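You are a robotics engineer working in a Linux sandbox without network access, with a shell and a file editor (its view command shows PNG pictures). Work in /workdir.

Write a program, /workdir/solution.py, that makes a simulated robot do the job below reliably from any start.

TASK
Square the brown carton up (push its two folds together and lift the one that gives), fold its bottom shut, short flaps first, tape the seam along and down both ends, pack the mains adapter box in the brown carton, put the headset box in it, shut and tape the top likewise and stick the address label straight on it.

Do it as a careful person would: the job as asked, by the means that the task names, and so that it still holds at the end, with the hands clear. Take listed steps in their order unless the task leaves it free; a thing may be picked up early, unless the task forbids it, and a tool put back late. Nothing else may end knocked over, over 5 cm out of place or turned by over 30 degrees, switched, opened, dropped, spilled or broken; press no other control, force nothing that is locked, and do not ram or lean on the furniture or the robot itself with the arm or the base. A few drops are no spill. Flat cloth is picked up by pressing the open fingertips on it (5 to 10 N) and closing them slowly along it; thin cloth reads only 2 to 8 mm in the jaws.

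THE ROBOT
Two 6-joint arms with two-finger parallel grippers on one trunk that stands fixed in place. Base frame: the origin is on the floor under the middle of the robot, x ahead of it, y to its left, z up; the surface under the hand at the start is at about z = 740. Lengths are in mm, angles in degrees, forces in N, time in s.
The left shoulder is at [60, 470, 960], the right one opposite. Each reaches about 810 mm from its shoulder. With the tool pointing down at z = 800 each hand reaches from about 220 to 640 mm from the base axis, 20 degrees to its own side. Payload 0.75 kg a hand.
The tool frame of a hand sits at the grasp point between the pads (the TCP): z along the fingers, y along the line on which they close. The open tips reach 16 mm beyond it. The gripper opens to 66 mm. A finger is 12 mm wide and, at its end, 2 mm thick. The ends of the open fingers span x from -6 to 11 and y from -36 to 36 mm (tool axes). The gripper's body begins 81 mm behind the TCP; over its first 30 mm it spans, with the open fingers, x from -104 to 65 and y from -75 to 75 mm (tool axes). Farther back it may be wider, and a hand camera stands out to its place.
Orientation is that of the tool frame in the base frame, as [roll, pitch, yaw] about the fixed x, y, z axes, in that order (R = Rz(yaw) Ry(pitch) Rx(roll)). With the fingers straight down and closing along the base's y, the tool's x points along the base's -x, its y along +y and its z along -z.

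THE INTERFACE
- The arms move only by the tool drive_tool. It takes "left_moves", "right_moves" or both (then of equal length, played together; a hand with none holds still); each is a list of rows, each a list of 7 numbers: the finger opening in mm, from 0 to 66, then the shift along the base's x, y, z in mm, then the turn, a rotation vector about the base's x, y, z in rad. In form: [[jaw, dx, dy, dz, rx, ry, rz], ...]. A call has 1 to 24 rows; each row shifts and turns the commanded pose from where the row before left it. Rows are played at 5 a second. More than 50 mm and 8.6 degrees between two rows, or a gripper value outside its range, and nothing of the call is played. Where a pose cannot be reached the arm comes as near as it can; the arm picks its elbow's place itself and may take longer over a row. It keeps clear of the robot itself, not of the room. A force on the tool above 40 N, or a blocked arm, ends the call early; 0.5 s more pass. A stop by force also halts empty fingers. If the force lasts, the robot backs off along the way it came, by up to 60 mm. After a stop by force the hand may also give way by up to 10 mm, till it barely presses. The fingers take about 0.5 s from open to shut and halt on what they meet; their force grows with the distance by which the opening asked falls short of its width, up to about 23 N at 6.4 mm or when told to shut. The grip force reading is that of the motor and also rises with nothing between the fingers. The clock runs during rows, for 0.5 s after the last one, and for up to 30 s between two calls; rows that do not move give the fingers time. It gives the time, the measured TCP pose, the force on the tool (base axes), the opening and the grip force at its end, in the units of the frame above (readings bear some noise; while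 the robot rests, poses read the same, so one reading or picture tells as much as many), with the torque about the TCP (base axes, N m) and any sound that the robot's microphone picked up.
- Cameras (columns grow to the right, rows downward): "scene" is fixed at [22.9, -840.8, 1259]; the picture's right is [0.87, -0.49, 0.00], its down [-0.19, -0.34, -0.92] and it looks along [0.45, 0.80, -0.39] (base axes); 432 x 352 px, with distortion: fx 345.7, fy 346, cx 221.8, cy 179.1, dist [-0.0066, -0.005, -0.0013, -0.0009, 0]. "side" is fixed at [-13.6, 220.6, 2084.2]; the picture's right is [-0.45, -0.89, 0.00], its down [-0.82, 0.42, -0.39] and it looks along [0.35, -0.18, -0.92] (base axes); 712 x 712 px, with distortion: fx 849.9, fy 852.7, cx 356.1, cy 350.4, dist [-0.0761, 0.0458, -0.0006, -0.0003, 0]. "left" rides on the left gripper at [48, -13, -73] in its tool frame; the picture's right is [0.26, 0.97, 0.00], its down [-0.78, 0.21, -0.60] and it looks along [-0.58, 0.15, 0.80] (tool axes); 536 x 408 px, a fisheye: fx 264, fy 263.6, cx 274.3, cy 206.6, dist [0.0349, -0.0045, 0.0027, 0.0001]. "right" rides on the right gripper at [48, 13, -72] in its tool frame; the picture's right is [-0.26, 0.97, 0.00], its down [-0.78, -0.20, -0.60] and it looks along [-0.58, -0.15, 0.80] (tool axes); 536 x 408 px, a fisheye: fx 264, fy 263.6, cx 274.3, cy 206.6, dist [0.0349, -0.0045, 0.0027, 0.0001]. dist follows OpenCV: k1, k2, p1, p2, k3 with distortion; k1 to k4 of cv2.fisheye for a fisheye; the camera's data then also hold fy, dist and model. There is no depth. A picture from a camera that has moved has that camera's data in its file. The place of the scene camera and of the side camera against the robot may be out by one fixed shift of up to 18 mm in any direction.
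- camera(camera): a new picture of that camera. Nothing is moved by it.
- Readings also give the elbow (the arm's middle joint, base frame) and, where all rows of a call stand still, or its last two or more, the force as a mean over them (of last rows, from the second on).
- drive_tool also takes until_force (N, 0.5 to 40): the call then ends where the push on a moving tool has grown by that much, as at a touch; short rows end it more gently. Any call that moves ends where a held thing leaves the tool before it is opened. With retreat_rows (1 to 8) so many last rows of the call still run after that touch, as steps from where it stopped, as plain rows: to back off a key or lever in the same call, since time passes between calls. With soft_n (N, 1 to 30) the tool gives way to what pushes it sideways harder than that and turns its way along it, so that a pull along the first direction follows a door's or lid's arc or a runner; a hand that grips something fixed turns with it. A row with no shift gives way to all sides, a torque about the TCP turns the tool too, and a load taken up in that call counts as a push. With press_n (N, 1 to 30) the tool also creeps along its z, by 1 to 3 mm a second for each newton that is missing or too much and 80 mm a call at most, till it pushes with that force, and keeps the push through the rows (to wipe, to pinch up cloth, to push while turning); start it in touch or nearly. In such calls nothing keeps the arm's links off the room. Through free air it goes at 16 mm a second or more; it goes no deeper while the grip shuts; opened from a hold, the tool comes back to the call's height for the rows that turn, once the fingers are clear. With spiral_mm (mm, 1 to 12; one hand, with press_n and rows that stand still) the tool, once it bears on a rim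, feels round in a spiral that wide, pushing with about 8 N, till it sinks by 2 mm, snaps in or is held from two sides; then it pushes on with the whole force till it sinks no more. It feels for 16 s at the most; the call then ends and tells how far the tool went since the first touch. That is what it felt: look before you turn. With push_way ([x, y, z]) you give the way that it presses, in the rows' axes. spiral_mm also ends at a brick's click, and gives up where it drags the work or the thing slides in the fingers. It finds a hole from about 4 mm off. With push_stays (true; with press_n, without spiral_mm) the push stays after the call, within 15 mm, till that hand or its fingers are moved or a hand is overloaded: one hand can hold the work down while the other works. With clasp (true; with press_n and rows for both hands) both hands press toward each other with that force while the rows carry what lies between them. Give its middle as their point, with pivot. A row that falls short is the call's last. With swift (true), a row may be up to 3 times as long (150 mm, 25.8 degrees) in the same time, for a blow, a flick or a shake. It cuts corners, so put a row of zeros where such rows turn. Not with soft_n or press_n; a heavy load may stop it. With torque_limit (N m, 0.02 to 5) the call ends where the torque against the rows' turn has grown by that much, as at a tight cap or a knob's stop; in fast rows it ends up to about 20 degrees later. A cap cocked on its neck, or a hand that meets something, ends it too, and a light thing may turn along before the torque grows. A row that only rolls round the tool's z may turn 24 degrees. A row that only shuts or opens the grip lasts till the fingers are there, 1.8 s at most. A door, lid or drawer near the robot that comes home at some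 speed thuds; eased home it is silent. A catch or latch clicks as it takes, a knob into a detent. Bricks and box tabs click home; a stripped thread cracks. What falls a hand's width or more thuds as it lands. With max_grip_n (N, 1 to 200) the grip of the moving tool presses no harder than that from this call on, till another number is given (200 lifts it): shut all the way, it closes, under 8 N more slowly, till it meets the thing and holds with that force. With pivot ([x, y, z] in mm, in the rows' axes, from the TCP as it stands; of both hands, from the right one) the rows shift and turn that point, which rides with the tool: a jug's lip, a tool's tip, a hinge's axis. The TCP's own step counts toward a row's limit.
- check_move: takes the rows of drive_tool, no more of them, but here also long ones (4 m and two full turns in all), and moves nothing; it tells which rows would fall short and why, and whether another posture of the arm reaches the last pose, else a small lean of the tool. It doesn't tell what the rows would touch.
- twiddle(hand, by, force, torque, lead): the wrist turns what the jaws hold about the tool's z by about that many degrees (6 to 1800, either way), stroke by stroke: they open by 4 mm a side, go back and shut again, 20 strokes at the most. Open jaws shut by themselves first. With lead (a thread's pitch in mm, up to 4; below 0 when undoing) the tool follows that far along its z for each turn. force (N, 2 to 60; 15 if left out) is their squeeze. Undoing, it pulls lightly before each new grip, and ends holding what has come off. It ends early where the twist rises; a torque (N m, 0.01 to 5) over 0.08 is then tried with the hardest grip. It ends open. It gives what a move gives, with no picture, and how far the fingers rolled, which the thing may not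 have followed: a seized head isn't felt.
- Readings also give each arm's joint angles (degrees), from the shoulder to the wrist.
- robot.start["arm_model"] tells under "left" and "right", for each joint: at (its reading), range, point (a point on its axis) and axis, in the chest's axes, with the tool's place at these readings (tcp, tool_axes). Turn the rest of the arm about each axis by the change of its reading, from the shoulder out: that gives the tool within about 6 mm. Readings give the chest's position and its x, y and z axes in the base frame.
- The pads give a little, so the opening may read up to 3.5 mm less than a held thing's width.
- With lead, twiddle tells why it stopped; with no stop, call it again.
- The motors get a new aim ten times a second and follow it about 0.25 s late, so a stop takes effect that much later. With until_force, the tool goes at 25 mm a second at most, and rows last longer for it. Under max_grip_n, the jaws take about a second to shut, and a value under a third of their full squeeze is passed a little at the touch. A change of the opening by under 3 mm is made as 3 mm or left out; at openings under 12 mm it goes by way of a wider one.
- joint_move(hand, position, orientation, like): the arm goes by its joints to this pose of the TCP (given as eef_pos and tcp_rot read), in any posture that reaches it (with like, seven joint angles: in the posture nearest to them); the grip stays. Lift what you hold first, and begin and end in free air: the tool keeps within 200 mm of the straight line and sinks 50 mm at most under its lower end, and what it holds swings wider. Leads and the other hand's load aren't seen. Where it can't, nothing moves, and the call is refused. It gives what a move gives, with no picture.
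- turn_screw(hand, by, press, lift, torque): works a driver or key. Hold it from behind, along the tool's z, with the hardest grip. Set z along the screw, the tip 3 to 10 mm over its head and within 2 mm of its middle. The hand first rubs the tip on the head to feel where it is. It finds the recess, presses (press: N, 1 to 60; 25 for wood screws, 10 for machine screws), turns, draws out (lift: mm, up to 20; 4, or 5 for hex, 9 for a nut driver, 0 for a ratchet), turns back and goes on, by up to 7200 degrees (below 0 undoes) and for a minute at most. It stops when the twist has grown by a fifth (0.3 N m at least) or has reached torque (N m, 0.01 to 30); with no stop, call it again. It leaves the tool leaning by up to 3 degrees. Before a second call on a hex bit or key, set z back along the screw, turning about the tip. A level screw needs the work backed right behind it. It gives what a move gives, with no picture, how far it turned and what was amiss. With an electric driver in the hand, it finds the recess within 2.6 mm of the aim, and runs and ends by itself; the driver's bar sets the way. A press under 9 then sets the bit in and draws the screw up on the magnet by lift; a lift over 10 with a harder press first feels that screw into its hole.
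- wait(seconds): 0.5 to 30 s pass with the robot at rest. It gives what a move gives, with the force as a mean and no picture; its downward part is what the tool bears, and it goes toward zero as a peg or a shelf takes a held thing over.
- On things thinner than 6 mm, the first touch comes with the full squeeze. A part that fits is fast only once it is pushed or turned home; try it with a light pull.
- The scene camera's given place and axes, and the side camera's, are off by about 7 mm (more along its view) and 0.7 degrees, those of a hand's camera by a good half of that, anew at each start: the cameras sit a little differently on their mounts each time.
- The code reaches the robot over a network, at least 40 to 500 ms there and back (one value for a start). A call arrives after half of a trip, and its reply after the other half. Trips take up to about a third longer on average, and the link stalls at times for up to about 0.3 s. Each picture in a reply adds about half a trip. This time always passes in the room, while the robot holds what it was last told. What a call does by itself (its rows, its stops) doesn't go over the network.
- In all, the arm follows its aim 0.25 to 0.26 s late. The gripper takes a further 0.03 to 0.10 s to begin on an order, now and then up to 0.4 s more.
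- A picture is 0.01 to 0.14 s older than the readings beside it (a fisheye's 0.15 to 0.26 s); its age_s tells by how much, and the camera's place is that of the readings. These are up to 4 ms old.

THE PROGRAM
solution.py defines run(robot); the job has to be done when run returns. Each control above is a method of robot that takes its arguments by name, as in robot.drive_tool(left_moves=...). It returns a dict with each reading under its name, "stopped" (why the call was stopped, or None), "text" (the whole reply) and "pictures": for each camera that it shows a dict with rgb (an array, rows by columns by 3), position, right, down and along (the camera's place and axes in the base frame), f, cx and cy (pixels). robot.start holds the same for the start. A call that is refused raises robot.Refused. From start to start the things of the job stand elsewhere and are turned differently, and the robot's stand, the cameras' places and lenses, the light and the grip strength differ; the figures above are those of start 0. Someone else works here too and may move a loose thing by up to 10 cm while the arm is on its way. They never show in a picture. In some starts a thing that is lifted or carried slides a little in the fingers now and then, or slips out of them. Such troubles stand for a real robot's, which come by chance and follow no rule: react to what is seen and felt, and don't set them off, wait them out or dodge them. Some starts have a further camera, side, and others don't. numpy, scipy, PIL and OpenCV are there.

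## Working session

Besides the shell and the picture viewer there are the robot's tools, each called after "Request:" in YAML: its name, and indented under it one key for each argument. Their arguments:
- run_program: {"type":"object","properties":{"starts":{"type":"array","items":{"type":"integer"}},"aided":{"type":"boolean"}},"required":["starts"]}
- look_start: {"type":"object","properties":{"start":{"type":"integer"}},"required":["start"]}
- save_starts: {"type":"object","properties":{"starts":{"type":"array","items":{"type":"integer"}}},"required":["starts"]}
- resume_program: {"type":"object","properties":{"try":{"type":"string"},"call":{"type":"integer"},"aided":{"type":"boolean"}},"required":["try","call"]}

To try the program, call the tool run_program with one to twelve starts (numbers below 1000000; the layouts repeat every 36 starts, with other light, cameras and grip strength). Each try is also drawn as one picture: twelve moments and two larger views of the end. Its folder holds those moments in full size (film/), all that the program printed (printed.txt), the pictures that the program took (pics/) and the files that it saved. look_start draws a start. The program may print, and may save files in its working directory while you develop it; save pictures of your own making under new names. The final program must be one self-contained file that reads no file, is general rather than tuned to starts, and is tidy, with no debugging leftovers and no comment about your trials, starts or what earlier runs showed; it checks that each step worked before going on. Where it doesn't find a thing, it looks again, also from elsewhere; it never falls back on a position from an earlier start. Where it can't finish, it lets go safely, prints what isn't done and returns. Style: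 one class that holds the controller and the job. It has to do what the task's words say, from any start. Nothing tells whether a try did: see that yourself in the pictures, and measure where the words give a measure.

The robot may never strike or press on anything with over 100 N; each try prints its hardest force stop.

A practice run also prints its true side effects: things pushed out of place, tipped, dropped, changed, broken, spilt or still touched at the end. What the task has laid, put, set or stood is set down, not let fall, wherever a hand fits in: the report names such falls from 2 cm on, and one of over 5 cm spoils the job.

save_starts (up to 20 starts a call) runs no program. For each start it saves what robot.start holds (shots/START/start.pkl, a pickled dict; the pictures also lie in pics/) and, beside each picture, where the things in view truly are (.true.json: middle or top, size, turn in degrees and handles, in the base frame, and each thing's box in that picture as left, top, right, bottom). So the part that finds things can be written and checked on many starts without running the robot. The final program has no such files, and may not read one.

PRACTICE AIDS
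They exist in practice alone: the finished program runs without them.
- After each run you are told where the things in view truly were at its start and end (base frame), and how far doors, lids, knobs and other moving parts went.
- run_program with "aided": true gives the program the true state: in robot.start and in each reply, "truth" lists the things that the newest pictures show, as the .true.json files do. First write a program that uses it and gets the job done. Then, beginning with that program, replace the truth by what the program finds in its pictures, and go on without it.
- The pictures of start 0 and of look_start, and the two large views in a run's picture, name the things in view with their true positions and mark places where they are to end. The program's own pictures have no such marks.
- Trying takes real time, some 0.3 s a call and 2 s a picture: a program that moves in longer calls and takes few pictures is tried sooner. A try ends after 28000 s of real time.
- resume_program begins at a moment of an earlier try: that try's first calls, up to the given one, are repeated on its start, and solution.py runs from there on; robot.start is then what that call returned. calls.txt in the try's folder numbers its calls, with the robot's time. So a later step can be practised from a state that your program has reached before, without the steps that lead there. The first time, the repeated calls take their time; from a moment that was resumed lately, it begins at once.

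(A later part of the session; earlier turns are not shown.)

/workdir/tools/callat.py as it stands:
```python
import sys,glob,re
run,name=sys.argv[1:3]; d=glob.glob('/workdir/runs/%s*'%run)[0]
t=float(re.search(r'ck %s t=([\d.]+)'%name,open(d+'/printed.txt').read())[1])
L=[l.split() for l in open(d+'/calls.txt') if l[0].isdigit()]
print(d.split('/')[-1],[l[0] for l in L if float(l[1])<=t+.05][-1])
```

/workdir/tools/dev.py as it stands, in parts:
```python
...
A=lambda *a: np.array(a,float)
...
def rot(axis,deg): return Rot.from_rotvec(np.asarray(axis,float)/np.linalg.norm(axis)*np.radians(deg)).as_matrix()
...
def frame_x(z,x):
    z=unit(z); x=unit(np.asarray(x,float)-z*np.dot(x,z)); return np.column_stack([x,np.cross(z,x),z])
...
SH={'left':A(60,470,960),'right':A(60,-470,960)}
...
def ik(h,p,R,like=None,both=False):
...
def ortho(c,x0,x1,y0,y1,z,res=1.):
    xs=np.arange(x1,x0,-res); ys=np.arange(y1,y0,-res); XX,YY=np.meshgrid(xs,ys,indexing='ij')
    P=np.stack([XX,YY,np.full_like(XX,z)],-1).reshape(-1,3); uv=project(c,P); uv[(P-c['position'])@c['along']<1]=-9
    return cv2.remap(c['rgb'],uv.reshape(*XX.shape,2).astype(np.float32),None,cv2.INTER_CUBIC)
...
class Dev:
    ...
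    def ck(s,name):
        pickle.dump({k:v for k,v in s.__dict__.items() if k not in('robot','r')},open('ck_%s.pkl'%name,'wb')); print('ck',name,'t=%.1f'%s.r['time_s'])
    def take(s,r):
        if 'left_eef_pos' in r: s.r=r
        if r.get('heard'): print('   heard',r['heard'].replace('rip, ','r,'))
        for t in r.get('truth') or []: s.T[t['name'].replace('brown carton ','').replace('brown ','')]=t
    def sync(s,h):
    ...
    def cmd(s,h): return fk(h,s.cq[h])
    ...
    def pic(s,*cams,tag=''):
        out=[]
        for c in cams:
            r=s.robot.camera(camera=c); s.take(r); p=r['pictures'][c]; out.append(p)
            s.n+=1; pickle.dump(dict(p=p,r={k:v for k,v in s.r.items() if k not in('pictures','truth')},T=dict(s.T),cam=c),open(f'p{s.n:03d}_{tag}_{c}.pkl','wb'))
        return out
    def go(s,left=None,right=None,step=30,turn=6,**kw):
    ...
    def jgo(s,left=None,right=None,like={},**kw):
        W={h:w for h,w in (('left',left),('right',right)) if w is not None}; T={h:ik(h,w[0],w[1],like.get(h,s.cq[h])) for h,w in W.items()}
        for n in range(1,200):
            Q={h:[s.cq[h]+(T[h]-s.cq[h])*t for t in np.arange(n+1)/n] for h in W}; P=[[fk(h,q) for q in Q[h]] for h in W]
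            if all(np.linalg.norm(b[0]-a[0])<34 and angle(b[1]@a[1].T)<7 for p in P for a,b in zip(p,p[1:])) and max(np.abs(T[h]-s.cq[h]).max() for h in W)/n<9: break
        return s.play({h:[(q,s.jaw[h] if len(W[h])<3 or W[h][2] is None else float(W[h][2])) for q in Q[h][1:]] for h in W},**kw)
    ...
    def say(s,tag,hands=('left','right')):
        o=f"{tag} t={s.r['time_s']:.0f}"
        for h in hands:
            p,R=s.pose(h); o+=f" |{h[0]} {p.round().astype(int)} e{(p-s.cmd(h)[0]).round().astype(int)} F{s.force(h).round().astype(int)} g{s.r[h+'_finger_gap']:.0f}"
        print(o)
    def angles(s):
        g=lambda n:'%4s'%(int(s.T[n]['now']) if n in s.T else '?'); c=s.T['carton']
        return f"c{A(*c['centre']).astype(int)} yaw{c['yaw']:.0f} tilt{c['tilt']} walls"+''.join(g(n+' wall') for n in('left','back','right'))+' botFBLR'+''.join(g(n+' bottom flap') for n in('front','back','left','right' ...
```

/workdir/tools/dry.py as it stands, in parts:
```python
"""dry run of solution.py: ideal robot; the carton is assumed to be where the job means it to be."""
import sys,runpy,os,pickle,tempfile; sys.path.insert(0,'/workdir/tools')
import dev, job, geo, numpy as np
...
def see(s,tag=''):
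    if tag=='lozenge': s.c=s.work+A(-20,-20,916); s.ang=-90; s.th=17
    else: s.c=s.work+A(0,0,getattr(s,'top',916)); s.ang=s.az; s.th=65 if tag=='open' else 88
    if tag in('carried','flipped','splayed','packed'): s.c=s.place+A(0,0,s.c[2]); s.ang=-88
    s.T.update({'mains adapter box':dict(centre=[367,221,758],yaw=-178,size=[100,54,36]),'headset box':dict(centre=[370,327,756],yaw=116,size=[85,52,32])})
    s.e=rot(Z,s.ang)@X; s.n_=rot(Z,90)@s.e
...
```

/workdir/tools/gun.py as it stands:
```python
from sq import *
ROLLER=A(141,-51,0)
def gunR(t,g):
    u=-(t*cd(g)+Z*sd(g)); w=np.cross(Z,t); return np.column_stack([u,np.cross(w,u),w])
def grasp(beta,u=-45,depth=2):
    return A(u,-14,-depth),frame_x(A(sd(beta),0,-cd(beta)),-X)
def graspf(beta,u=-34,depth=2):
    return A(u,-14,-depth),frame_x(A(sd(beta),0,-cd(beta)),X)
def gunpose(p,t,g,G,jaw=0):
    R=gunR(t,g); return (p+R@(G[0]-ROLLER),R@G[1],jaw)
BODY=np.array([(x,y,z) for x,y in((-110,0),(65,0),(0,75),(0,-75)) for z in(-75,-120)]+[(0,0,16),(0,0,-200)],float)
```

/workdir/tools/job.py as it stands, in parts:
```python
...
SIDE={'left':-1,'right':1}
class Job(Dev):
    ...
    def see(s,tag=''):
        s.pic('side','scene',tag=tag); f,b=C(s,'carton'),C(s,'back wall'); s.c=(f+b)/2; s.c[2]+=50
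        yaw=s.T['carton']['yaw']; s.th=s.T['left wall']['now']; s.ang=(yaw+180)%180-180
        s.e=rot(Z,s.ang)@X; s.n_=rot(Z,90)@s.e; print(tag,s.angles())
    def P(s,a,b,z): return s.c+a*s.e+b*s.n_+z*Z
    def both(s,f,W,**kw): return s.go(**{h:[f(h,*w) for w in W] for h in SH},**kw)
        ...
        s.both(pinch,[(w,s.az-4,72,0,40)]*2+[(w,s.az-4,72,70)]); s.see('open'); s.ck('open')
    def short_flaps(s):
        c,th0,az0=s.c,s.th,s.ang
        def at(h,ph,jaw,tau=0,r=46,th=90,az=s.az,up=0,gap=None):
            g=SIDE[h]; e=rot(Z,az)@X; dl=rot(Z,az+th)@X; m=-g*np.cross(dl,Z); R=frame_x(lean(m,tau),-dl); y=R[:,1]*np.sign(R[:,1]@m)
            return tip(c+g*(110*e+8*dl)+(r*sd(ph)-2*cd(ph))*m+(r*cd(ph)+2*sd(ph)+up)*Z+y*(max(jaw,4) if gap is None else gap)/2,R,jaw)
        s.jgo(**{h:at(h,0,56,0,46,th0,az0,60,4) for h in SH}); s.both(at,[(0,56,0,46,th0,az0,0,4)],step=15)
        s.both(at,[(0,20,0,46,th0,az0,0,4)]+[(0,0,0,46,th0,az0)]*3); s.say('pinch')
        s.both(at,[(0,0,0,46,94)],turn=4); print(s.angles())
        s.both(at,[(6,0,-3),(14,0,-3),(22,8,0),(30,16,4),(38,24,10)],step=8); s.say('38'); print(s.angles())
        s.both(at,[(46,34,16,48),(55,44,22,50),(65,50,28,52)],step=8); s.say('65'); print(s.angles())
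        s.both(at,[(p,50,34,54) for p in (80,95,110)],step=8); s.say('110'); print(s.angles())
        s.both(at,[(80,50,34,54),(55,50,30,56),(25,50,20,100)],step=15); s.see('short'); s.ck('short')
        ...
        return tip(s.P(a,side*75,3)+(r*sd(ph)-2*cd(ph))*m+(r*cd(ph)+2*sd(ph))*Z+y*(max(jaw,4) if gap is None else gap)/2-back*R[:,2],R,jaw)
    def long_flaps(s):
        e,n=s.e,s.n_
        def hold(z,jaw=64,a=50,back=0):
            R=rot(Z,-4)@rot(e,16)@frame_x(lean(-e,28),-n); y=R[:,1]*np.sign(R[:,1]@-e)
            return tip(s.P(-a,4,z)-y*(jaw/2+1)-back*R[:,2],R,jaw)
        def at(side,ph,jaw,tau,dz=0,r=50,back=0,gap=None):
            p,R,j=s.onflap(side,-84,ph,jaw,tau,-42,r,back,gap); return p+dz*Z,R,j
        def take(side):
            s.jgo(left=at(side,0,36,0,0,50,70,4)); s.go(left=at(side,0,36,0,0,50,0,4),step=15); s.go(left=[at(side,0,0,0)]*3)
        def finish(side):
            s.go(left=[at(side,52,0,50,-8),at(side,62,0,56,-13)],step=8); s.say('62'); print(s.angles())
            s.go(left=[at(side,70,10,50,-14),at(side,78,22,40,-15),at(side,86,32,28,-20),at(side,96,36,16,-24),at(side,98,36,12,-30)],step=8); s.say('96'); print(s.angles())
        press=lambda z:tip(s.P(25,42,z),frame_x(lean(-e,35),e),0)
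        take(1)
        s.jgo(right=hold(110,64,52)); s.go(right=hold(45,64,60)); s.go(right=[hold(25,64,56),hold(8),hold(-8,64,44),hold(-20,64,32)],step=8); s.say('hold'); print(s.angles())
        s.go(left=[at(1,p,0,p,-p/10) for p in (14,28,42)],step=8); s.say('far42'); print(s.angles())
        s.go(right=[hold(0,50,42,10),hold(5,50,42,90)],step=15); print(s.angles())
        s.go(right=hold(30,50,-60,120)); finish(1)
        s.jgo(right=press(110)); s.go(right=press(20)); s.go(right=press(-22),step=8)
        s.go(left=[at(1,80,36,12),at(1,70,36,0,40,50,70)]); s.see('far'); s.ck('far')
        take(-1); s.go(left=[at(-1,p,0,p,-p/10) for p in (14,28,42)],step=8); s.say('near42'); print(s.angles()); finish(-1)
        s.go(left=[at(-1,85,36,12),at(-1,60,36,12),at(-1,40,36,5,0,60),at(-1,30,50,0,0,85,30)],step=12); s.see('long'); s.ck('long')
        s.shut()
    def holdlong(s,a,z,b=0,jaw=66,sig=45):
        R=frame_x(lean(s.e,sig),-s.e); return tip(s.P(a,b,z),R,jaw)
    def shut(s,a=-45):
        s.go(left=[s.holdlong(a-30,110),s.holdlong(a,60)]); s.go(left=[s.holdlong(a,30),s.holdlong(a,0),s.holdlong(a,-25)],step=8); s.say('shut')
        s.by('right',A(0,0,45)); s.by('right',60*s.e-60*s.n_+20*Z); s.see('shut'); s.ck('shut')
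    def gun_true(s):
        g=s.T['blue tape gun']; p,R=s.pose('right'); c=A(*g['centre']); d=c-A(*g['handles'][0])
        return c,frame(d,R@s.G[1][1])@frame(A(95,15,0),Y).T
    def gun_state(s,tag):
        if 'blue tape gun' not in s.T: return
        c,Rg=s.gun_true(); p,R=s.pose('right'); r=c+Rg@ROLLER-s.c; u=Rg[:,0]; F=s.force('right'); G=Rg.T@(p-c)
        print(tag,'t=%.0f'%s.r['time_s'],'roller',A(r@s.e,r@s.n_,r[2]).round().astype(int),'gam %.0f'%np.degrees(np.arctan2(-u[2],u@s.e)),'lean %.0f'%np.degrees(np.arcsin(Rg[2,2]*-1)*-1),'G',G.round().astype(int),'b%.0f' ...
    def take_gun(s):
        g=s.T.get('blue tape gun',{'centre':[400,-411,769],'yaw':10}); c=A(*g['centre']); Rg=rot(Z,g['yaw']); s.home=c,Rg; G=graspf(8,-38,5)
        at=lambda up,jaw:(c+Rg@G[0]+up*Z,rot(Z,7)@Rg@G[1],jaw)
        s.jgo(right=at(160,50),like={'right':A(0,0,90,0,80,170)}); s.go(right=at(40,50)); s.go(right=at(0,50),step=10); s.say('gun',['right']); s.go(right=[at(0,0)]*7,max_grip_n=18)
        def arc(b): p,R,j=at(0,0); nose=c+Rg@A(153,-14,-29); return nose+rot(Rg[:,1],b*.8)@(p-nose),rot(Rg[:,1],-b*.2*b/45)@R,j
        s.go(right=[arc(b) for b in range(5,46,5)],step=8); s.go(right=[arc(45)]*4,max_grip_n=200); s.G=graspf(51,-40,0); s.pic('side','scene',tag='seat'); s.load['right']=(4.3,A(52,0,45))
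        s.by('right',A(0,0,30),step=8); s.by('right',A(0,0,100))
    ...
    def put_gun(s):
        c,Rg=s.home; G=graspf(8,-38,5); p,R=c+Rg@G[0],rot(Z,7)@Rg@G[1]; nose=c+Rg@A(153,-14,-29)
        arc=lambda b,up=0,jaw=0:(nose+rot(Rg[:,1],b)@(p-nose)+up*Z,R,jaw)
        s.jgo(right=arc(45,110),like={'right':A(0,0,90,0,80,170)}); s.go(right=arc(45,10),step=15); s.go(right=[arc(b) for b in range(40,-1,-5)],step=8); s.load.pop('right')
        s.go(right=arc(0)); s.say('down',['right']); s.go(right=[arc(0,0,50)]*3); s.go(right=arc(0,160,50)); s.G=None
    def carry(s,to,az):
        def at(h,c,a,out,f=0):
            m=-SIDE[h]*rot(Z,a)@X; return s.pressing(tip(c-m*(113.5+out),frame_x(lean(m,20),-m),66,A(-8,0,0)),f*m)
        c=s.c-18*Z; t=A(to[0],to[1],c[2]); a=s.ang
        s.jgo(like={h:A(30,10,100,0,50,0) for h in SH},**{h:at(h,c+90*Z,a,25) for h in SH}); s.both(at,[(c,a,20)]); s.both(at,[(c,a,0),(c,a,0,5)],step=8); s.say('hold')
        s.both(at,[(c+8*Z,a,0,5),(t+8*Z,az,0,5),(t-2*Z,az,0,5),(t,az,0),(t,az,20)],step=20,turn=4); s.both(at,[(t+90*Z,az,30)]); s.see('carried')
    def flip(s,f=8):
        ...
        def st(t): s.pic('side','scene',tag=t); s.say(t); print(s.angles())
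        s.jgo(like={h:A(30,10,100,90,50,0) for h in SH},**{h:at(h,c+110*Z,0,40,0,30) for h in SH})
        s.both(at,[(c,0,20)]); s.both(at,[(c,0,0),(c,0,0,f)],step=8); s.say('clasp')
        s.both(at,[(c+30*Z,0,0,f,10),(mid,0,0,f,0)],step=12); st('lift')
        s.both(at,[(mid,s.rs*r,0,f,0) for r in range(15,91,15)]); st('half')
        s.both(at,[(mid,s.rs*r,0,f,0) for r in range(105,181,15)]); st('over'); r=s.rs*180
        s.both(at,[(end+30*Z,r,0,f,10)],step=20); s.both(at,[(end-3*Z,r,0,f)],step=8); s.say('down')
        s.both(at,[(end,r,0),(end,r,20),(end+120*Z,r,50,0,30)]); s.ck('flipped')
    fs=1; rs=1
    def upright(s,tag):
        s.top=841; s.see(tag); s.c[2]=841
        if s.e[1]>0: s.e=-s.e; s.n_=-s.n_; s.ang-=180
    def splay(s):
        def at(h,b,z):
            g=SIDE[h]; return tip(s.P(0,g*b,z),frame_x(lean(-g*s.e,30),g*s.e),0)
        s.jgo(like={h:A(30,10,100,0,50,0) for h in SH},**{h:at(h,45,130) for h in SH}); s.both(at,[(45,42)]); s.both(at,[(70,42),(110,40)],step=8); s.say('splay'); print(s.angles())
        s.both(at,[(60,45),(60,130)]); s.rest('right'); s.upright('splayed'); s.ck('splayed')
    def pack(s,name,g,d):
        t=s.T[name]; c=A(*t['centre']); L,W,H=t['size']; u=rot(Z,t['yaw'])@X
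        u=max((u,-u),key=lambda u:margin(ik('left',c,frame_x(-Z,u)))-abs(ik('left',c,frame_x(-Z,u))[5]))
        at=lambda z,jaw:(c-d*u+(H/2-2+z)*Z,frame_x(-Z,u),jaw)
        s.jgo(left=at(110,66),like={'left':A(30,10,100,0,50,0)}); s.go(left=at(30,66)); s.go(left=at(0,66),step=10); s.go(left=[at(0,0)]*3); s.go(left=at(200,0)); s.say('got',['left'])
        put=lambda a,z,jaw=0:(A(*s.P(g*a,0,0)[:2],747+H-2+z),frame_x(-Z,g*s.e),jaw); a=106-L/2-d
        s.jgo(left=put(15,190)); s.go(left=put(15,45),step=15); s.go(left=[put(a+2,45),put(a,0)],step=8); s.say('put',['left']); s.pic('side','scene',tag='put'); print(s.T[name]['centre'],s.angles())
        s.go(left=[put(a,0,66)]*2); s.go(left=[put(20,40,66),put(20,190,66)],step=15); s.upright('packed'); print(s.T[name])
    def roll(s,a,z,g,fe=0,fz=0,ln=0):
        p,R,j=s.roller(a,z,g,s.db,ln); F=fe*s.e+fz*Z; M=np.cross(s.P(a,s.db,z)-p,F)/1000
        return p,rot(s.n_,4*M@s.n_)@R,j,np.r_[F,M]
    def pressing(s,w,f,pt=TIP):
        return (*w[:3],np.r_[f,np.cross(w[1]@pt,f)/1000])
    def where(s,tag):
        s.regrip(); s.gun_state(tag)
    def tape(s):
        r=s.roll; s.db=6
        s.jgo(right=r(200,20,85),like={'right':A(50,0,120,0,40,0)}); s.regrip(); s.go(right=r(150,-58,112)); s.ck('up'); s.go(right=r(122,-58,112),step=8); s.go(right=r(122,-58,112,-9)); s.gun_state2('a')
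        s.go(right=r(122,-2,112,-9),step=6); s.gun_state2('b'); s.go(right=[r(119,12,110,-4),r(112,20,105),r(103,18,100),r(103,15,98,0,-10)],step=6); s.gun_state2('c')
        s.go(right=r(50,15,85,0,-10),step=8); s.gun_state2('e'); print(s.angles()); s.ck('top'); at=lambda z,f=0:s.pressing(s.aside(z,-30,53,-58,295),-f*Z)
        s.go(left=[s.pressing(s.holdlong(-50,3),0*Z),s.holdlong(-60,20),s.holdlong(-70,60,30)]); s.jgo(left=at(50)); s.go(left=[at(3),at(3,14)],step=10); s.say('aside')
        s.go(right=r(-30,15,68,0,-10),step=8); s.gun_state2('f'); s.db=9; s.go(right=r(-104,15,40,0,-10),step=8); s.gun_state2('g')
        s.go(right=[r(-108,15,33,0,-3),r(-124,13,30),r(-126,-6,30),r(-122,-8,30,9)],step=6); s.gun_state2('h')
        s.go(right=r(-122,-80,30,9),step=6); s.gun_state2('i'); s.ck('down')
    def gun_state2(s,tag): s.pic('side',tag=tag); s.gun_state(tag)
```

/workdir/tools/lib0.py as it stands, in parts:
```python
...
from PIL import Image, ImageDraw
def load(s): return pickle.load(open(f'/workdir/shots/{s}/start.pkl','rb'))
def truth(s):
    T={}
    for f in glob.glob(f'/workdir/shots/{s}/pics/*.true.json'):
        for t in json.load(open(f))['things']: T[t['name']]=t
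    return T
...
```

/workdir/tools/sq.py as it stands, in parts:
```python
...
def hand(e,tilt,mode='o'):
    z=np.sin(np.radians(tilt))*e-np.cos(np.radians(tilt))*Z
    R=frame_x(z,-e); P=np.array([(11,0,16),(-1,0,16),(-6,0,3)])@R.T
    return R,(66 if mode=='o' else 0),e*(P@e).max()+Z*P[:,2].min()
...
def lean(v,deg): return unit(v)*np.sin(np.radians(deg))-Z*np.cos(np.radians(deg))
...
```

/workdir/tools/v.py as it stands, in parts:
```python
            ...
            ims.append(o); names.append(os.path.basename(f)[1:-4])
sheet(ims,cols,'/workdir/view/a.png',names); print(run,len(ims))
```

```bash
cd /workdir; cat tools/lib0.py; cat > tools/layouts.py <<'E'
import sys,json,glob; sys.path.insert(0,'/workdir/tools')
from dev import *
out={}
for s in range(36):
    st=pickle.load(open(f'/workdir/shots/{s}/start.pkl','rb')); T={}
    for f in glob.glob(f'/workdir/shots/{s}/pics/*.true.json'):
        j=json.load(open(f)); j=j if isinstance(j,list) else j.get('things',j)
        for t in j: T[t['name']]=t
    E=[]
    for c in st['pictures'].values():
        o=ortho(c,100,900,-600,500,740,4.).astype(float); g=(o[...,1]>1.12*o[...,0])&(o[...,1]>1.05*o[...,2])&(o[...,1]>40); cnt=g.sum(1); ok=np.where(cnt>25)[0]
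        if len(ok) and c['model']!='fisheye': E.append(900-4*ok.max())
    out[s]=dict(edge=float(np.median(E)),T=T)
pickle.dump(out,open('/workdir/tools/layouts.pkl','wb'))
k=.19; W,H=int(1250*k),int(700*k); ims=[]
for s,L in out.items():
    im=np.full((H,W,3),255,np.uint8); px=lambda p:(int((520-p[1])*k),int((830-p[0])*k))
    cv2.line(im,px((L['edge'],520)),px((L['edge'],-730)),(0,150,0),1)
    def box(c,yaw,x0,x1,y0,y1,col,t=1): R=rot(Z,yaw); cv2.polylines(im,[np.array([px(A(*c)+R@A(x,y,0)) for x,y in((x0,y0),(x1,y0),(x1,y1),(x0,y1))])],True,col,t)
    for n,col in(('mains adapter box',(160,160,0)),('headset box',(200,0,255)),('label feeder',(0,0,0)),('blue tape gun',(255,0,0)),('address label',(150,150,150))):
        if n in L['T']: t=L['T'][n]; box(t['centre'],t['yaw'],-t['size'][0]/2,t['size'][0]/2,-t['size'][1]/2,t['size'][1]/2,col)
    t=L['T']['brown carton']; box(t['centre'],t['yaw'],-112,260,-125,125,(0,100,200))
    cv2.line(im,px((150,0)),px((830,0)),(220,220,220),1); cv2.line(im,px((400,520)),px((400,-730)),(220,220,220),1); cv2.putText(im,str(s),(2,12),0,.45,(0,0,255),1); cv2.rectangle(im,(0,0),(W-1,H-1),(0,0,0),1); ims.append(im)
cv2.imwrite('/workdir/view/a.png',np.vstack([np.hstack(ims[i:i+6]) for i in range(0,36,6)]))
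print([int(L['edge']) for L in out.values()])
E
python3 tools/layouts.py
```

```text
import pickle,json,glob,os,numpy as np,cv2
from PIL import Image, ImageDraw
def load(s): return pickle.load(open(f'/workdir/shots/{s}/start.pkl','rb'))
def truth(s):
    T={}
    for f in glob.glob(f'/workdir/shots/{s}/pics/*.true.json'):
        for t in json.load(open(f))['things']: T[t['name']]=t
    return T
def sheet(ims,cols,path,labels=None):
    h=max(i.shape[0] for i in ims); w=max(i.shape[1] for i in ims)
    rows=(len(ims)+cols-1)//cols
    S=np.zeros((rows*h,cols*w,3),np.uint8)
    for k,i in enumerate(ims):
        i=np.ascontiguousarray(i[...,:3]).copy()
        if labels: cv2.putText(i,str(labels[k]),(4,16),cv2.FONT_HERSHEY_SIMPLEX,0.55,(255,255,0),2)
        S[k//cols*h:k//cols*h+i.shape[0],k%cols*w:k%cols*w+i.shape[1]]=i
    Image.fromarray(S).save(path)
[230, 182, 188, 294, 232, 206, 200, 248, 194, 290, 246, 282, 242, 244, 190, 238, 180, 190, 280, 232, 176, 176, 248, 234, 166, 198, 288, 166, 286, 230, 192, 328, 230, 236, 298, 176]
```

View /workdir/view/a.png

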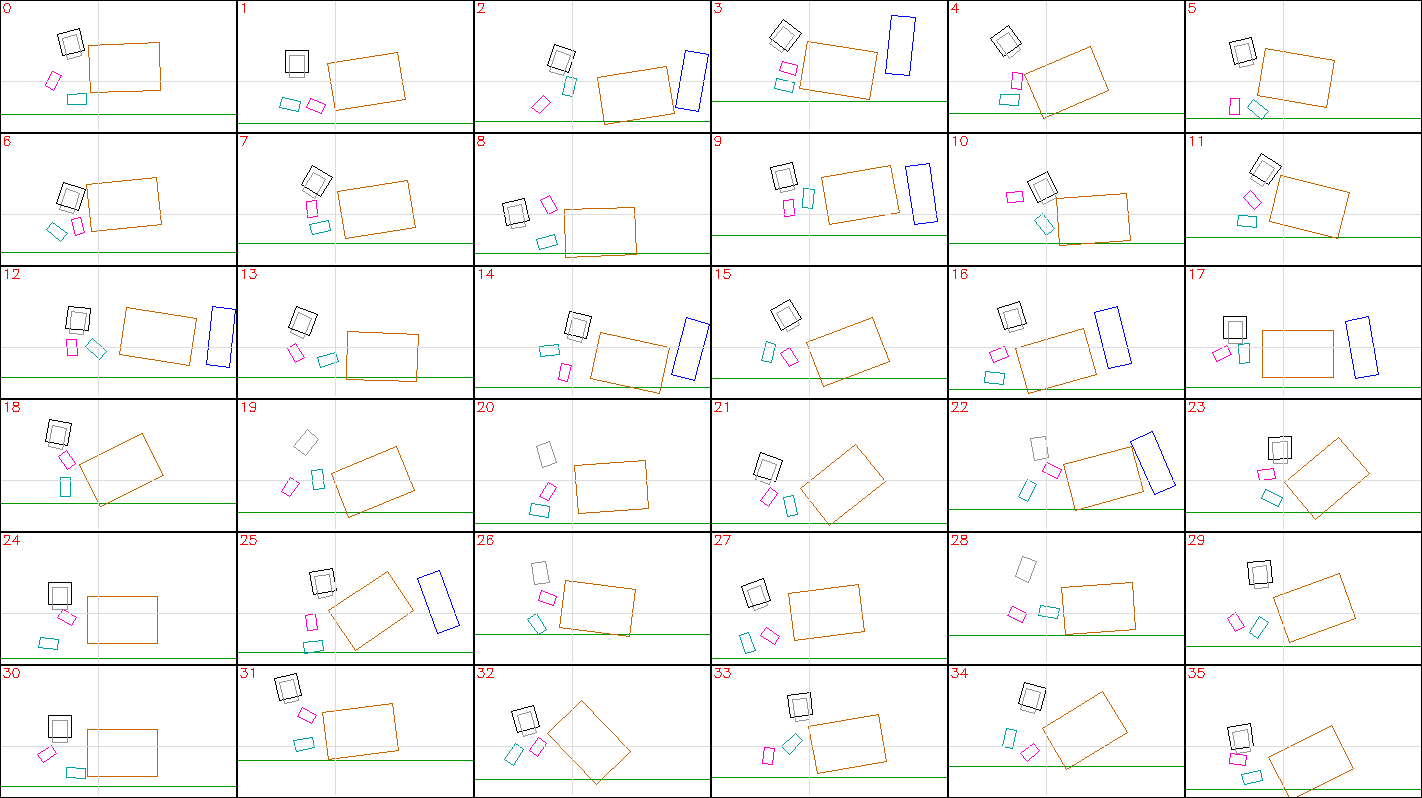

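```bash
cd /workdir; cat > /tmp/scan.py <<'E'
import sys; sys.path.insert(0,'/workdir/tools')
from job import *
def at(h,c,az,roll,out,pitch,fs):
    e=rot(Z,az)@X; m=-SIDE[h]*e; u=rot(e,roll)@Z; p=pitch*cd(roll)
    return tip(c-m*(113.5+out),frame_x(m*cd(p)-u*sd(p),np.cross(e,u)*fs),0)
for x in (350,380,425):
  for az in (-43,-55):
    for h in SH:
      best=[]
      for fs in(1,-1):
        for rs in(1,-1):
          for br in(0,1):
            c=A(x,-95,831); d=A(x,-50,828); m=A(x,-60,930)
            W=[(c,az,0,20,14),(c,az,0,0,14),(m,az,0,0,0)]+[(m,az,rs*r,0,0) for r in range(20,181,20)]+[(d,az,rs*180,0,14),(d,az,rs*180,20,14)]
            q=None; Q=[]
            for w in W:
                p,R,_=at(h,*w,fs); q=ik(h,p,R,q) if q is not None else (ik(h,p,R,both=True) or [None]*2)[br]
                if q is None or (Q and abs(q-Q[-1]).max()>60): Q=None; break
                Q.append(q)
            if Q: Q=np.array(Q); best.append((int(min(map(margin,Q))),fs,rs,br,Q.min(0).astype(int)[2:],Q.max(0).astype(int)[2:]))
      print(x,az,h,*sorted(best,key=lambda b:-b[0])[:3:2])
E
python3 /tmp/scan.py
```

```text
350 -43 left (32, 1, 1, 1, array([ 119,   39,  -71, -106]), array([131,  44, -58,  75])) (31, -1, 1, 0, array([ 118, -140,   58, -105]), array([ 132, -133,   71,   74]))
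350 -43 right (2, 1, -1, 0, array([ 49,  60, 104, -39]), array([ 57,  78, 114, 150])) (-10, 1, 1, 1, array([  49, -119, -115,  -36]), array([  57, -101, -104,  153]))
350 -55 left (34, 1, 1, 1, array([126,  13, -70, -95]), array([138,  17, -58,  85])) (8, 1, -1, 0, array([ 126, -166,   58,  -95]), array([ 138, -162,   71,   87]))
350 -55 right (14, 1, -1, 0, array([ 77,  63,  92, -47]), array([ 81,  78, 104, 139])) (0, 1, 1, 1, array([  77, -116, -104,  -46]), array([  81, -101,  -92,  141]))
380 -43 left (31, 1, 1, 1, array([ 118,   34,  -69, -104]), array([130,  39, -56,  76])) (29, 1, -1, 0, array([ 118, -145,   56, -104]), array([ 130, -140,   69,   80]))
380 -43 right (-9, 1, -1, 0, array([ 25,  63, 109, -31]), array([ 40,  82, 117, 160]))
380 -55 left (33, 1, 1, 1, array([123,   7, -68, -93]), array([135,  11, -56,  87])) (2, 1, -1, 0, array([ 123, -172,   56,  -94]), array([ 135, -168,   69,   88]))
380 -55 right (10, 1, -1, 0, array([ 66,  63,  95, -42]), array([ 71,  79, 106, 144])) (-1, 1, 1, 1, array([  66, -116, -106,  -41]), array([  71, -100,  -95,  146]))
425 -43 left (30, 1, 1, 1, array([ 115,   26,  -65, -102]), array([127,  32, -53,  78])) (21, 1, -1, 0, array([ 115, -153,   53, -103]), array([ 127, -147,   66,   81]))
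425 -43 right
425 -55 left (31, 1, 1, 1, array([118,   0, -64, -90]), array([131,   4, -52,  89])) (-4, 1, -1, 0, array([ 118, -179,   52,  -91]), array([ 131, -175,   65,   89]))
425 -55 right (0, 1, -1, 0, array([ 45,  65, 100, -33]), array([ 52,  82, 109, 154])) (-4, 1, 1, 1, array([  45, -114, -109,  -31]), array([  52,  -97, -100,  157]))
```

```bash
cd /workdir; python3 - <<'E'
s=open('/workdir/tools/job.py').read()
i=s.index("    def pack(s"); j=s.index("    def roll(s")
s=s[:i]+'''    def pack(s,name,a,d,tilt):
        t=s.T[name]; c=A(*t['centre']); L,W,H=t['size']; u=rot(Z,t['yaw'])@X; hand=lambda u,more=0:frame_x(lean(u,tilt+more),-u)
        u=max((u,-u),key=lambda u:-999 if (q:=ik('left',c,hand(u))) is None else -abs(q[5]))
        at=lambda z,jaw:(c-d*u+(H/2-2+z)*Z,hand(u),jaw)
        s.jgo(left=at(110,66),like={'left':A(30,10,100,0,50,0)}); s.go(left=at(30,66)); s.go(left=at(0,66),step=10); s.go(left=[at(0,0)]*3); s.go(left=at(200,0)); s.say('got',['left'])
        put=lambda a,z,jaw=0,more=0:(A(*s.P(a,0,0)[:2],747+H-2+z),hand(s.e,more),jaw); a0=-22+tilt*1.4
        s.jgo(left=put(a0-15,205,0,15)); s.go(left=[put(a0,140,0,4),put(a0,45)],step=15); s.go(left=[put(a,45),put(a,3)],step=8); s.say('put',['left']); s.pic('side','scene',tag='put'); print(s.T[name]['centre'],s.angles())
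        s.go(left=[put(a,3,66)]*2); s.go(left=[put(a,40,66),put(a0,140,66,4),put(a0-15,190,66,15)],step=15); s.upright('packed'); print(s.T[name])
'''+s[j:]
s=s.replace("fs=1; rs=1","fs=1; rs=-1").replace("frame_x(lean(-g*s.e,30),g*s.e),0)","frame_x(lean(-g*s.e,38),g*s.e),0)").replace("tip(s.P(0,g*b,z),","tip(s.P(g*8,g*b,z),")
open('/workdir/tools/job.py','w').write(s)
E
sed -i 's/s.ang=-88$/s.ang=-82/' tools/dry.py
cat > solution.py <<'E'
import sys; sys.path.insert(0,'/workdir/tools')
from job import *
def run(robot):
    s=Job(robot,load=('068','ends')); s.see('a'); s.place=A(370,-40,0)
    s.carry(s.place,-82); s.flip(); s.upright('flipped'); s.splay(); s.pack('mains adapter box',30,25,15); s.pack('headset box',-37,-26,0); s.ck('packed')
E
AZ=-43 YW=-100 python3 tools/dry.py 383
```

```text
383 left [ 27.  -1.  41. -26.  24. -75.] [ 70.  59. 131. 131.  87. 150.]
383 right [  13.  -16.   50.    0.   52. -115.] [ 39.  43. 118.  97.  99. 148.]
```

Request:
resume_program:
  try: "068_start17"
  call: 121
  aided: true

```text
start 17: the program ran to its end; ended at 393 s after 62 calls; force stops 0; side effects: none; picture: runs/070_start17/film.png
truly, at the start (base frame, mm): brown carton middle [366.0, 0.0, 742.0], turned -90.0 degrees; mains adapter box middle [370.0, 208.0, 758.0], turned -178.0 degrees; brown carton inside top [321.0, 0.0, 818.0], turned -90.0 degrees; headset box middle [370.0, 327.0, 756.0], turned 116.0 degrees; address label middle [481.0, 255.0, 815.0], turned -90.0 degrees; brown carton front bottom flap middle [277.0, 0.0, 742.0], turned to 0.0 degrees (shut 90.0, open 0.0); brown carton left bottom flap middle [281.0, 35.0, 748.0], turned to 0.0 degrees (shut 90.0, open 0.0); brown carton left wall middle [366.0, 35.0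, 748.0], turned to 2.0 degrees (shut 90.0, open 0.0); brown carton back bottom flap middle [277.0, -150.0, 751.0], turned to 0.0 degrees (shut 90.0, open 0.0); brown carton back wall middle [366.0, -150.0, 751.0], turned to 178.0 degrees (shut 90.0, open 0.0); brown carton left top flap middle [451.0, 35.0, 748.0], turned to 0.0 degrees (shut 90.0, open 0.0); brown carton front top flap middle [455.0, 0.0, 742.0], turned to 0.0 degrees (shut 90.0, open 0.0); brown carton back top flap middle [455.0, -150.0, 751.0], turned to 0.0 degrees (shut 90.0, open 0.0); label feeder middle [507.0, 255.0, 777.0], turned -90.0 degrees; blue tape gun middle [400.0, -411.0, 769.0], turned 10.0 degrees
truly, at the end (base frame, mm): brown carton middle [450.0, -1.0, 792.0], turned -65.0 degrees; mains adapter box middle [402.0, -79.0, 765.0], turned 114.0 degrees; brown carton inside top [380.0, -33.0, 748.0], turned -65.0 degrees; headset box middle [354.0, 24.0, 763.0], turned 115.0 degrees; address label middle [481.0, 255.0, 815.0], turned -90.0 degrees; brown carton left top flap middle [333.0, 71.0, 877.0], turned to 0.0 degrees (shut 90.0, open 0.0); brown carton back top flap middle [304.0, -64.0, 881.0], turned to -8.8 degrees (shut 90.0, open 0.0); brown carton front top flap middle [454.0, 1.0, 881.0], turned to -5.9 degrees (shut 90.0, open 0.0); brown carton right top flap middle [426.0, -133.0, 877.0], turned to 0.0 degrees (shut 90.0, open 0.0); brown carton left wall middle [333.0, 71.0, 792.0], turned to 91.3 degrees (shut 90.0, open 0.0); brown carton back wall middle [309.0, -61.0, 792.0], turned to 88.7 degrees (shut 90.0, open 0.0); brown carton left bottom flap middle [348.0, 35.0, 745.0], turned to 89.7 degrees (shut 90.0, open 0.0); brown carton right wall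 middle [426.0, -133.0, 792.0], turned to 91.3 degrees (shut 90.0, open 0.0); brown carton back bottom flap middle [344.0, -46.0, 742.0], turned to 90.0 degrees (shut 90.0, open 0.0); brown carton front bottom flap middle [415.0, -17.0, 742.0], turned to 90.0 degrees (shut 90.0, open 0.0); brown carton right bottom flap middle [411.0, -98.0, 745.0], turned to 89.7 degrees (shut 90.0, open 0.0)
truly, parts that move: brown carton front bottom flap turns from 90 (shut) to 0 (open) degrees: 0 at the start, 0 to 90.2 on the way, 90 at the end; brown carton left bottom flap turns from 90 (shut) to 0 (open) degrees: 0 at the start, 0 to 90 on the way, 89.7 at the end; brown carton left wall turns from 90 (shut) to 0 (open) degrees: 2 at the start, 2 to 91.3 on the way, 91.3 at the end; brown carton back bottom flap turns from 90 (shut) to 0 (open) degrees: 0 at the start, 0 to 90.3 on the way, 90 at the end; brown carton back wall turns from 90 (shut) to 0 (open) degrees: 178 at the start, 88.7 to 178 on the way, 88.7 at the end; brown carton left top flap turns from 90 (shut) to 0 (open) degrees: 0 at the start, 0 to 0 on the way, 0 at the end; brown carton front top flap turns from 90 (shut) to 0 (open) degrees: 0 at the start, -19.4 to 1.1 on the way, -5.9 at the end; brown carton back top flap turns from 90 (shut) to 0 (open) degrees: 0 at the start, -24.4 to 1.5 on the way, -8.8 at the end
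a c[ 332 -157  866] yaw-43 tilt90 walls  91  88  91 botFBLR  90  90  90  90 top   1   1   0   0
hold t=283 |l [294 -18 897] e[0 0 2] F[-7 11 -1] g66 |r [ 473 -185  896] e[ 2 -2  1] F[17  2  0] g66
carried c[295 -48 866] yaw-83 tilt90 walls  91  88  91 botFBLR  90  90  89  89 top   0   1   0   0
clasp t=298 |l [363  94 838] e[2 3 3] F[-7 14  2] g0 |r [ 395 -167  837] e[ 3 -2  2] F[ -4 -12   3] g0
lift t=300 |l [364  94 933] e[3 3 3] F[ 3  4 -5] g0 |r [ 395 -168  929] e[ 3 -3 -1] F[ 6 -5 -6] g0
c[298 -44 965] yaw-83 tilt90 walls  91  88  91 botFBLR  90  90  89  89 top   0   1   0   0
half t=306 |l [359  94 926] e[3 3 1] F[ 2  7 -2] g0 |r [ 390 -169  926] e[ 3 -3  1] F[ 7 -8 -4] g0
c[ 409  -29 1008] yaw-81 tilt178 walls  91  88  91 botFBLR  90  90  89  89 top   0   1   0   0
over t=311 |l [354  94 931] e[3 3 1] F[ 4  7 -6] g0 |r [ 385 -169  931] e[ 2 -2  1] F[ 6 -8 -7] g0
c[449 -21 896] yaw-81 tilt88 walls  91  88  91 botFBLR  90  90  89  89 top   0   1   0   0
down t=316 |l [353  93 833] e[3 3 4] F[-6 12  4] g0 |r [ 384 -169  831] e[ 2 -2  2] F[ -4 -11   4] g0
ck flipped t=318.5
flipped c[450 -22 792] yaw-81 tilt90 walls  91  88  91 botFBLR  90  90  89  89 top   0   1   0   0
splay t=334 |l [287 -28 904] e[24  8  7] F[11 -5 -2] g0 |r [463 -11 897] e[-22  18   0] F[-18  -7   1] g0
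c[457  -1 792] yaw-68 tilt90 walls  91  88  91 botFBLR  90  90  89  89 top -19 -24   0   0
splayed c[450  -1 792] yaw-65 tilt90 walls  91  88  91 botFBLR  90  90  89  89 top  -5  -8   0   0
ck splayed t=338.6
got t=350 |l [344 223 975] e[2 3 1] F[ 0 -1 -5] g52
put t=359 |l [392 -55 785] e[0 3 1] F[1 0 2] g52
[402.0, -79.0, 767.0] c[450  -1 792] yaw-65 tilt90 walls  91  88  91 botFBLR  90  90  89  89 top  -5  -8   0   0
packed c[450  -1 792] yaw-65 tilt90 walls  91  88  91 botFBLR  90  90  89  89 top  -5  -8   0   0
{'name': 'mains adapter box', 'centre': [402.0, -79.0, 765.0], 'size': [100.0, 54.0, 36.0], 'yaw': 114.0, 'tilt': 0, 'foot_top_z': [747.0, 783.0]}
got t=377 |l [383 308 973] e[2 4 3] F[ 1  0 -4] g50
put t=385 |l [365   5 785] e[1 3 5] F[ 1 -2  5] g50
[354.0, 25.0, 766.0] c[450  -1 792] yaw-65 tilt90 walls  91  88  91 botFBLR  90  90  89  89 top  -5  -8   0   0
packed c[450  -1 792] yaw-65 tilt90 walls  91  88  91 botFBLR  90  90  89  89 top  -5  -8   0   0
{'name': 'headset box', 'centre': [354.0, 24.0, 763.0], 'size': [85.0, 52.0, 32.0], 'yaw': 115.0, 'tilt': 0, 'foot_top_z': [747.0, 779.0]}
ck packed t=391.6
```

```bash
cd /workdir
python3 - <<'E'
s=open('/workdir/tools/job.py').read()
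s=s.replace("        s.pic('side','scene',tag=tag); f,b=C(s,'carton'),C(s,'back wall'); s.c=(f+b)/2; s.c[2]+=50\n        yaw=s.T['carton']['yaw']; s.th=s.T['left wall']['now'];","        s.pic('side','scene',tag=tag); f,b=C(s,'carton'),C(s,'back wall'); s.c=(f+b)/2; s.c[2]+=50\n        yaw=s.T['carton']['yaw']; s.th=s.T['left wall']['now'];")
s=s.replace("def short_flaps(s):\n        c,th0,az0=s.c,s.th,s.ang","def short_flaps(s,to=None):\n        c,th0,az0=s.c,s.th,s.ang")
s=s.replace("        s.both(at,[(0,0,0,46,94)],turn=4); print(s.angles())","        if to is not None: c=A(to[0],to[1],c[2])\n        s.both(at,[(0,0,0,46,94 if to is None else 90)],turn=4,step=15); print(s.angles())")
s=s.replace("def long_flaps(s):","def long_flaps(s,ph0=0):").replace("s.jgo(left=at(side,0,36,0,0,50,70,4)); s.go(left=at(side,0,36,0,0,50,0,4),step=15); s.go(left=[at(side,0,0,0)]*3)","s.jgo(left=at(side,ph0,36,0,0,50,70,4)); s.go(left=at(side,ph0,36,0,0,50,0,4),step=15); s.go(left=[at(side,ph0,0,0)]*3)")
s=s.replace("s.go(left=[s.holdlong(a,30),s.holdlong(a,0),s.holdlong(a,-25)],step=8)","s.go(left=[s.holdlong(a,30),s.pressing(s.holdlong(a,0),-6*Z),s.pressing(s.holdlong(-50,-4),-16*Z)],step=8)")
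s=s.replace("s.ck('down')\n","s.ck('down')\n        s.go(right=[r(-126,-80,30),r(-150,-76,34),r(-170,-40,45),r(-185,40,70)],step=12)\n        s.go(left=[(None,None,None,np.zeros(6)),(s.cmd('left')[0]+A(0,0,25),),(s.cmd('left')[0]+A(60,120,80),)]); s.go(right=r(-100,110,85)); s.put_gun(); s.see('taped'); s.ck('taped')\n")
s=s.replace("def gun_state2(s,tag): s.pic('side',tag=tag); s.gun_state(tag)","def gun_state2(s,tag):\n        if tag in 'agi': s.pic('side',tag=tag); s.gun_state(tag)")
open('/workdir/tools/job.py','w').write(s)
s=open('/workdir/tools/dry.py').read()
s=s.replace("getattr(s,'top',916)","float(os.environ.get('TOP',getattr(s,'top',916)))")
open('/workdir/tools/dry.py','w').write(s)
E
cat > solution.py <<'E'
import sys; sys.path.insert(0,'/workdir/tools')
from job import *
def run(robot):
    s=Job(robot,load=('070','packed'),limit=560); s.upright('packed'); s.az=-48
    s.short_flaps(s.work); s.long_flaps(-7); s.take_gun(); s.see('moved'); s.tape()
    look=lambda h:(s.P(SIDE[h]*190,0,20),frame_x(lean(-SIDE[h]*s.e,20),SIDE[h]*s.e),66)
    s.jgo(left=look('left'),right=look('right'),like={h:A(30,10,100,0,50,0) for h in SH}); s.pic('left','right',tag='ends'); s.ck('ends')
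E
TOP=841 AZ=-46 YW=-95 python3 tools/dry.py 370 425; python3 tools/callat.py 070 packed
```

```text
FAIL [('run', 5), ('tape', 146)] RuntimeError('right unreachable wp1 t1.00 [189.8 118.6 896.9] q=[ 94.7  70.5  23.2 -63.6  95.9  30.1] from [ 94.5  68.7  29.1 -64.6  94.7  32.2]')
370 left [  43.    7.   46.  -80.  -29. -141.] [ 81.  47. 111. 162.  89. 122.]
370 right [   7.  -13.   27.  -70.   20. -117.] [ 94.  69. 136.  56.  99. 162.]
  near {('short_flaps', 35): (18, 'rail', 'rail'), ('take', 47): (19, 'rail', 'rail'), ('tape', 142): (20, 'finger+', 'nose'), ('tape', 143): (14, 'finger-', 'nose'), ('tape', 144): (23, 'rail', 'roll')}
425 left [ 26.  13.  21. -82.   5. -69.] [ 74.  60. 103. 107. 102. 111.]
425 right [   7.  -13.   26.  -70.   20. -115.] [ 89.  69. 136.  52. 103. 164.]
  near {('short_flaps', 35): (18, 'rail', 'rail'), ('take', 47): (18, 'rail', 'rail'), ('tape', 143): (14, 'finger-', 'nose'), ('tape', 144): (23, 'rail', 'roll')}
070_start17 181
```

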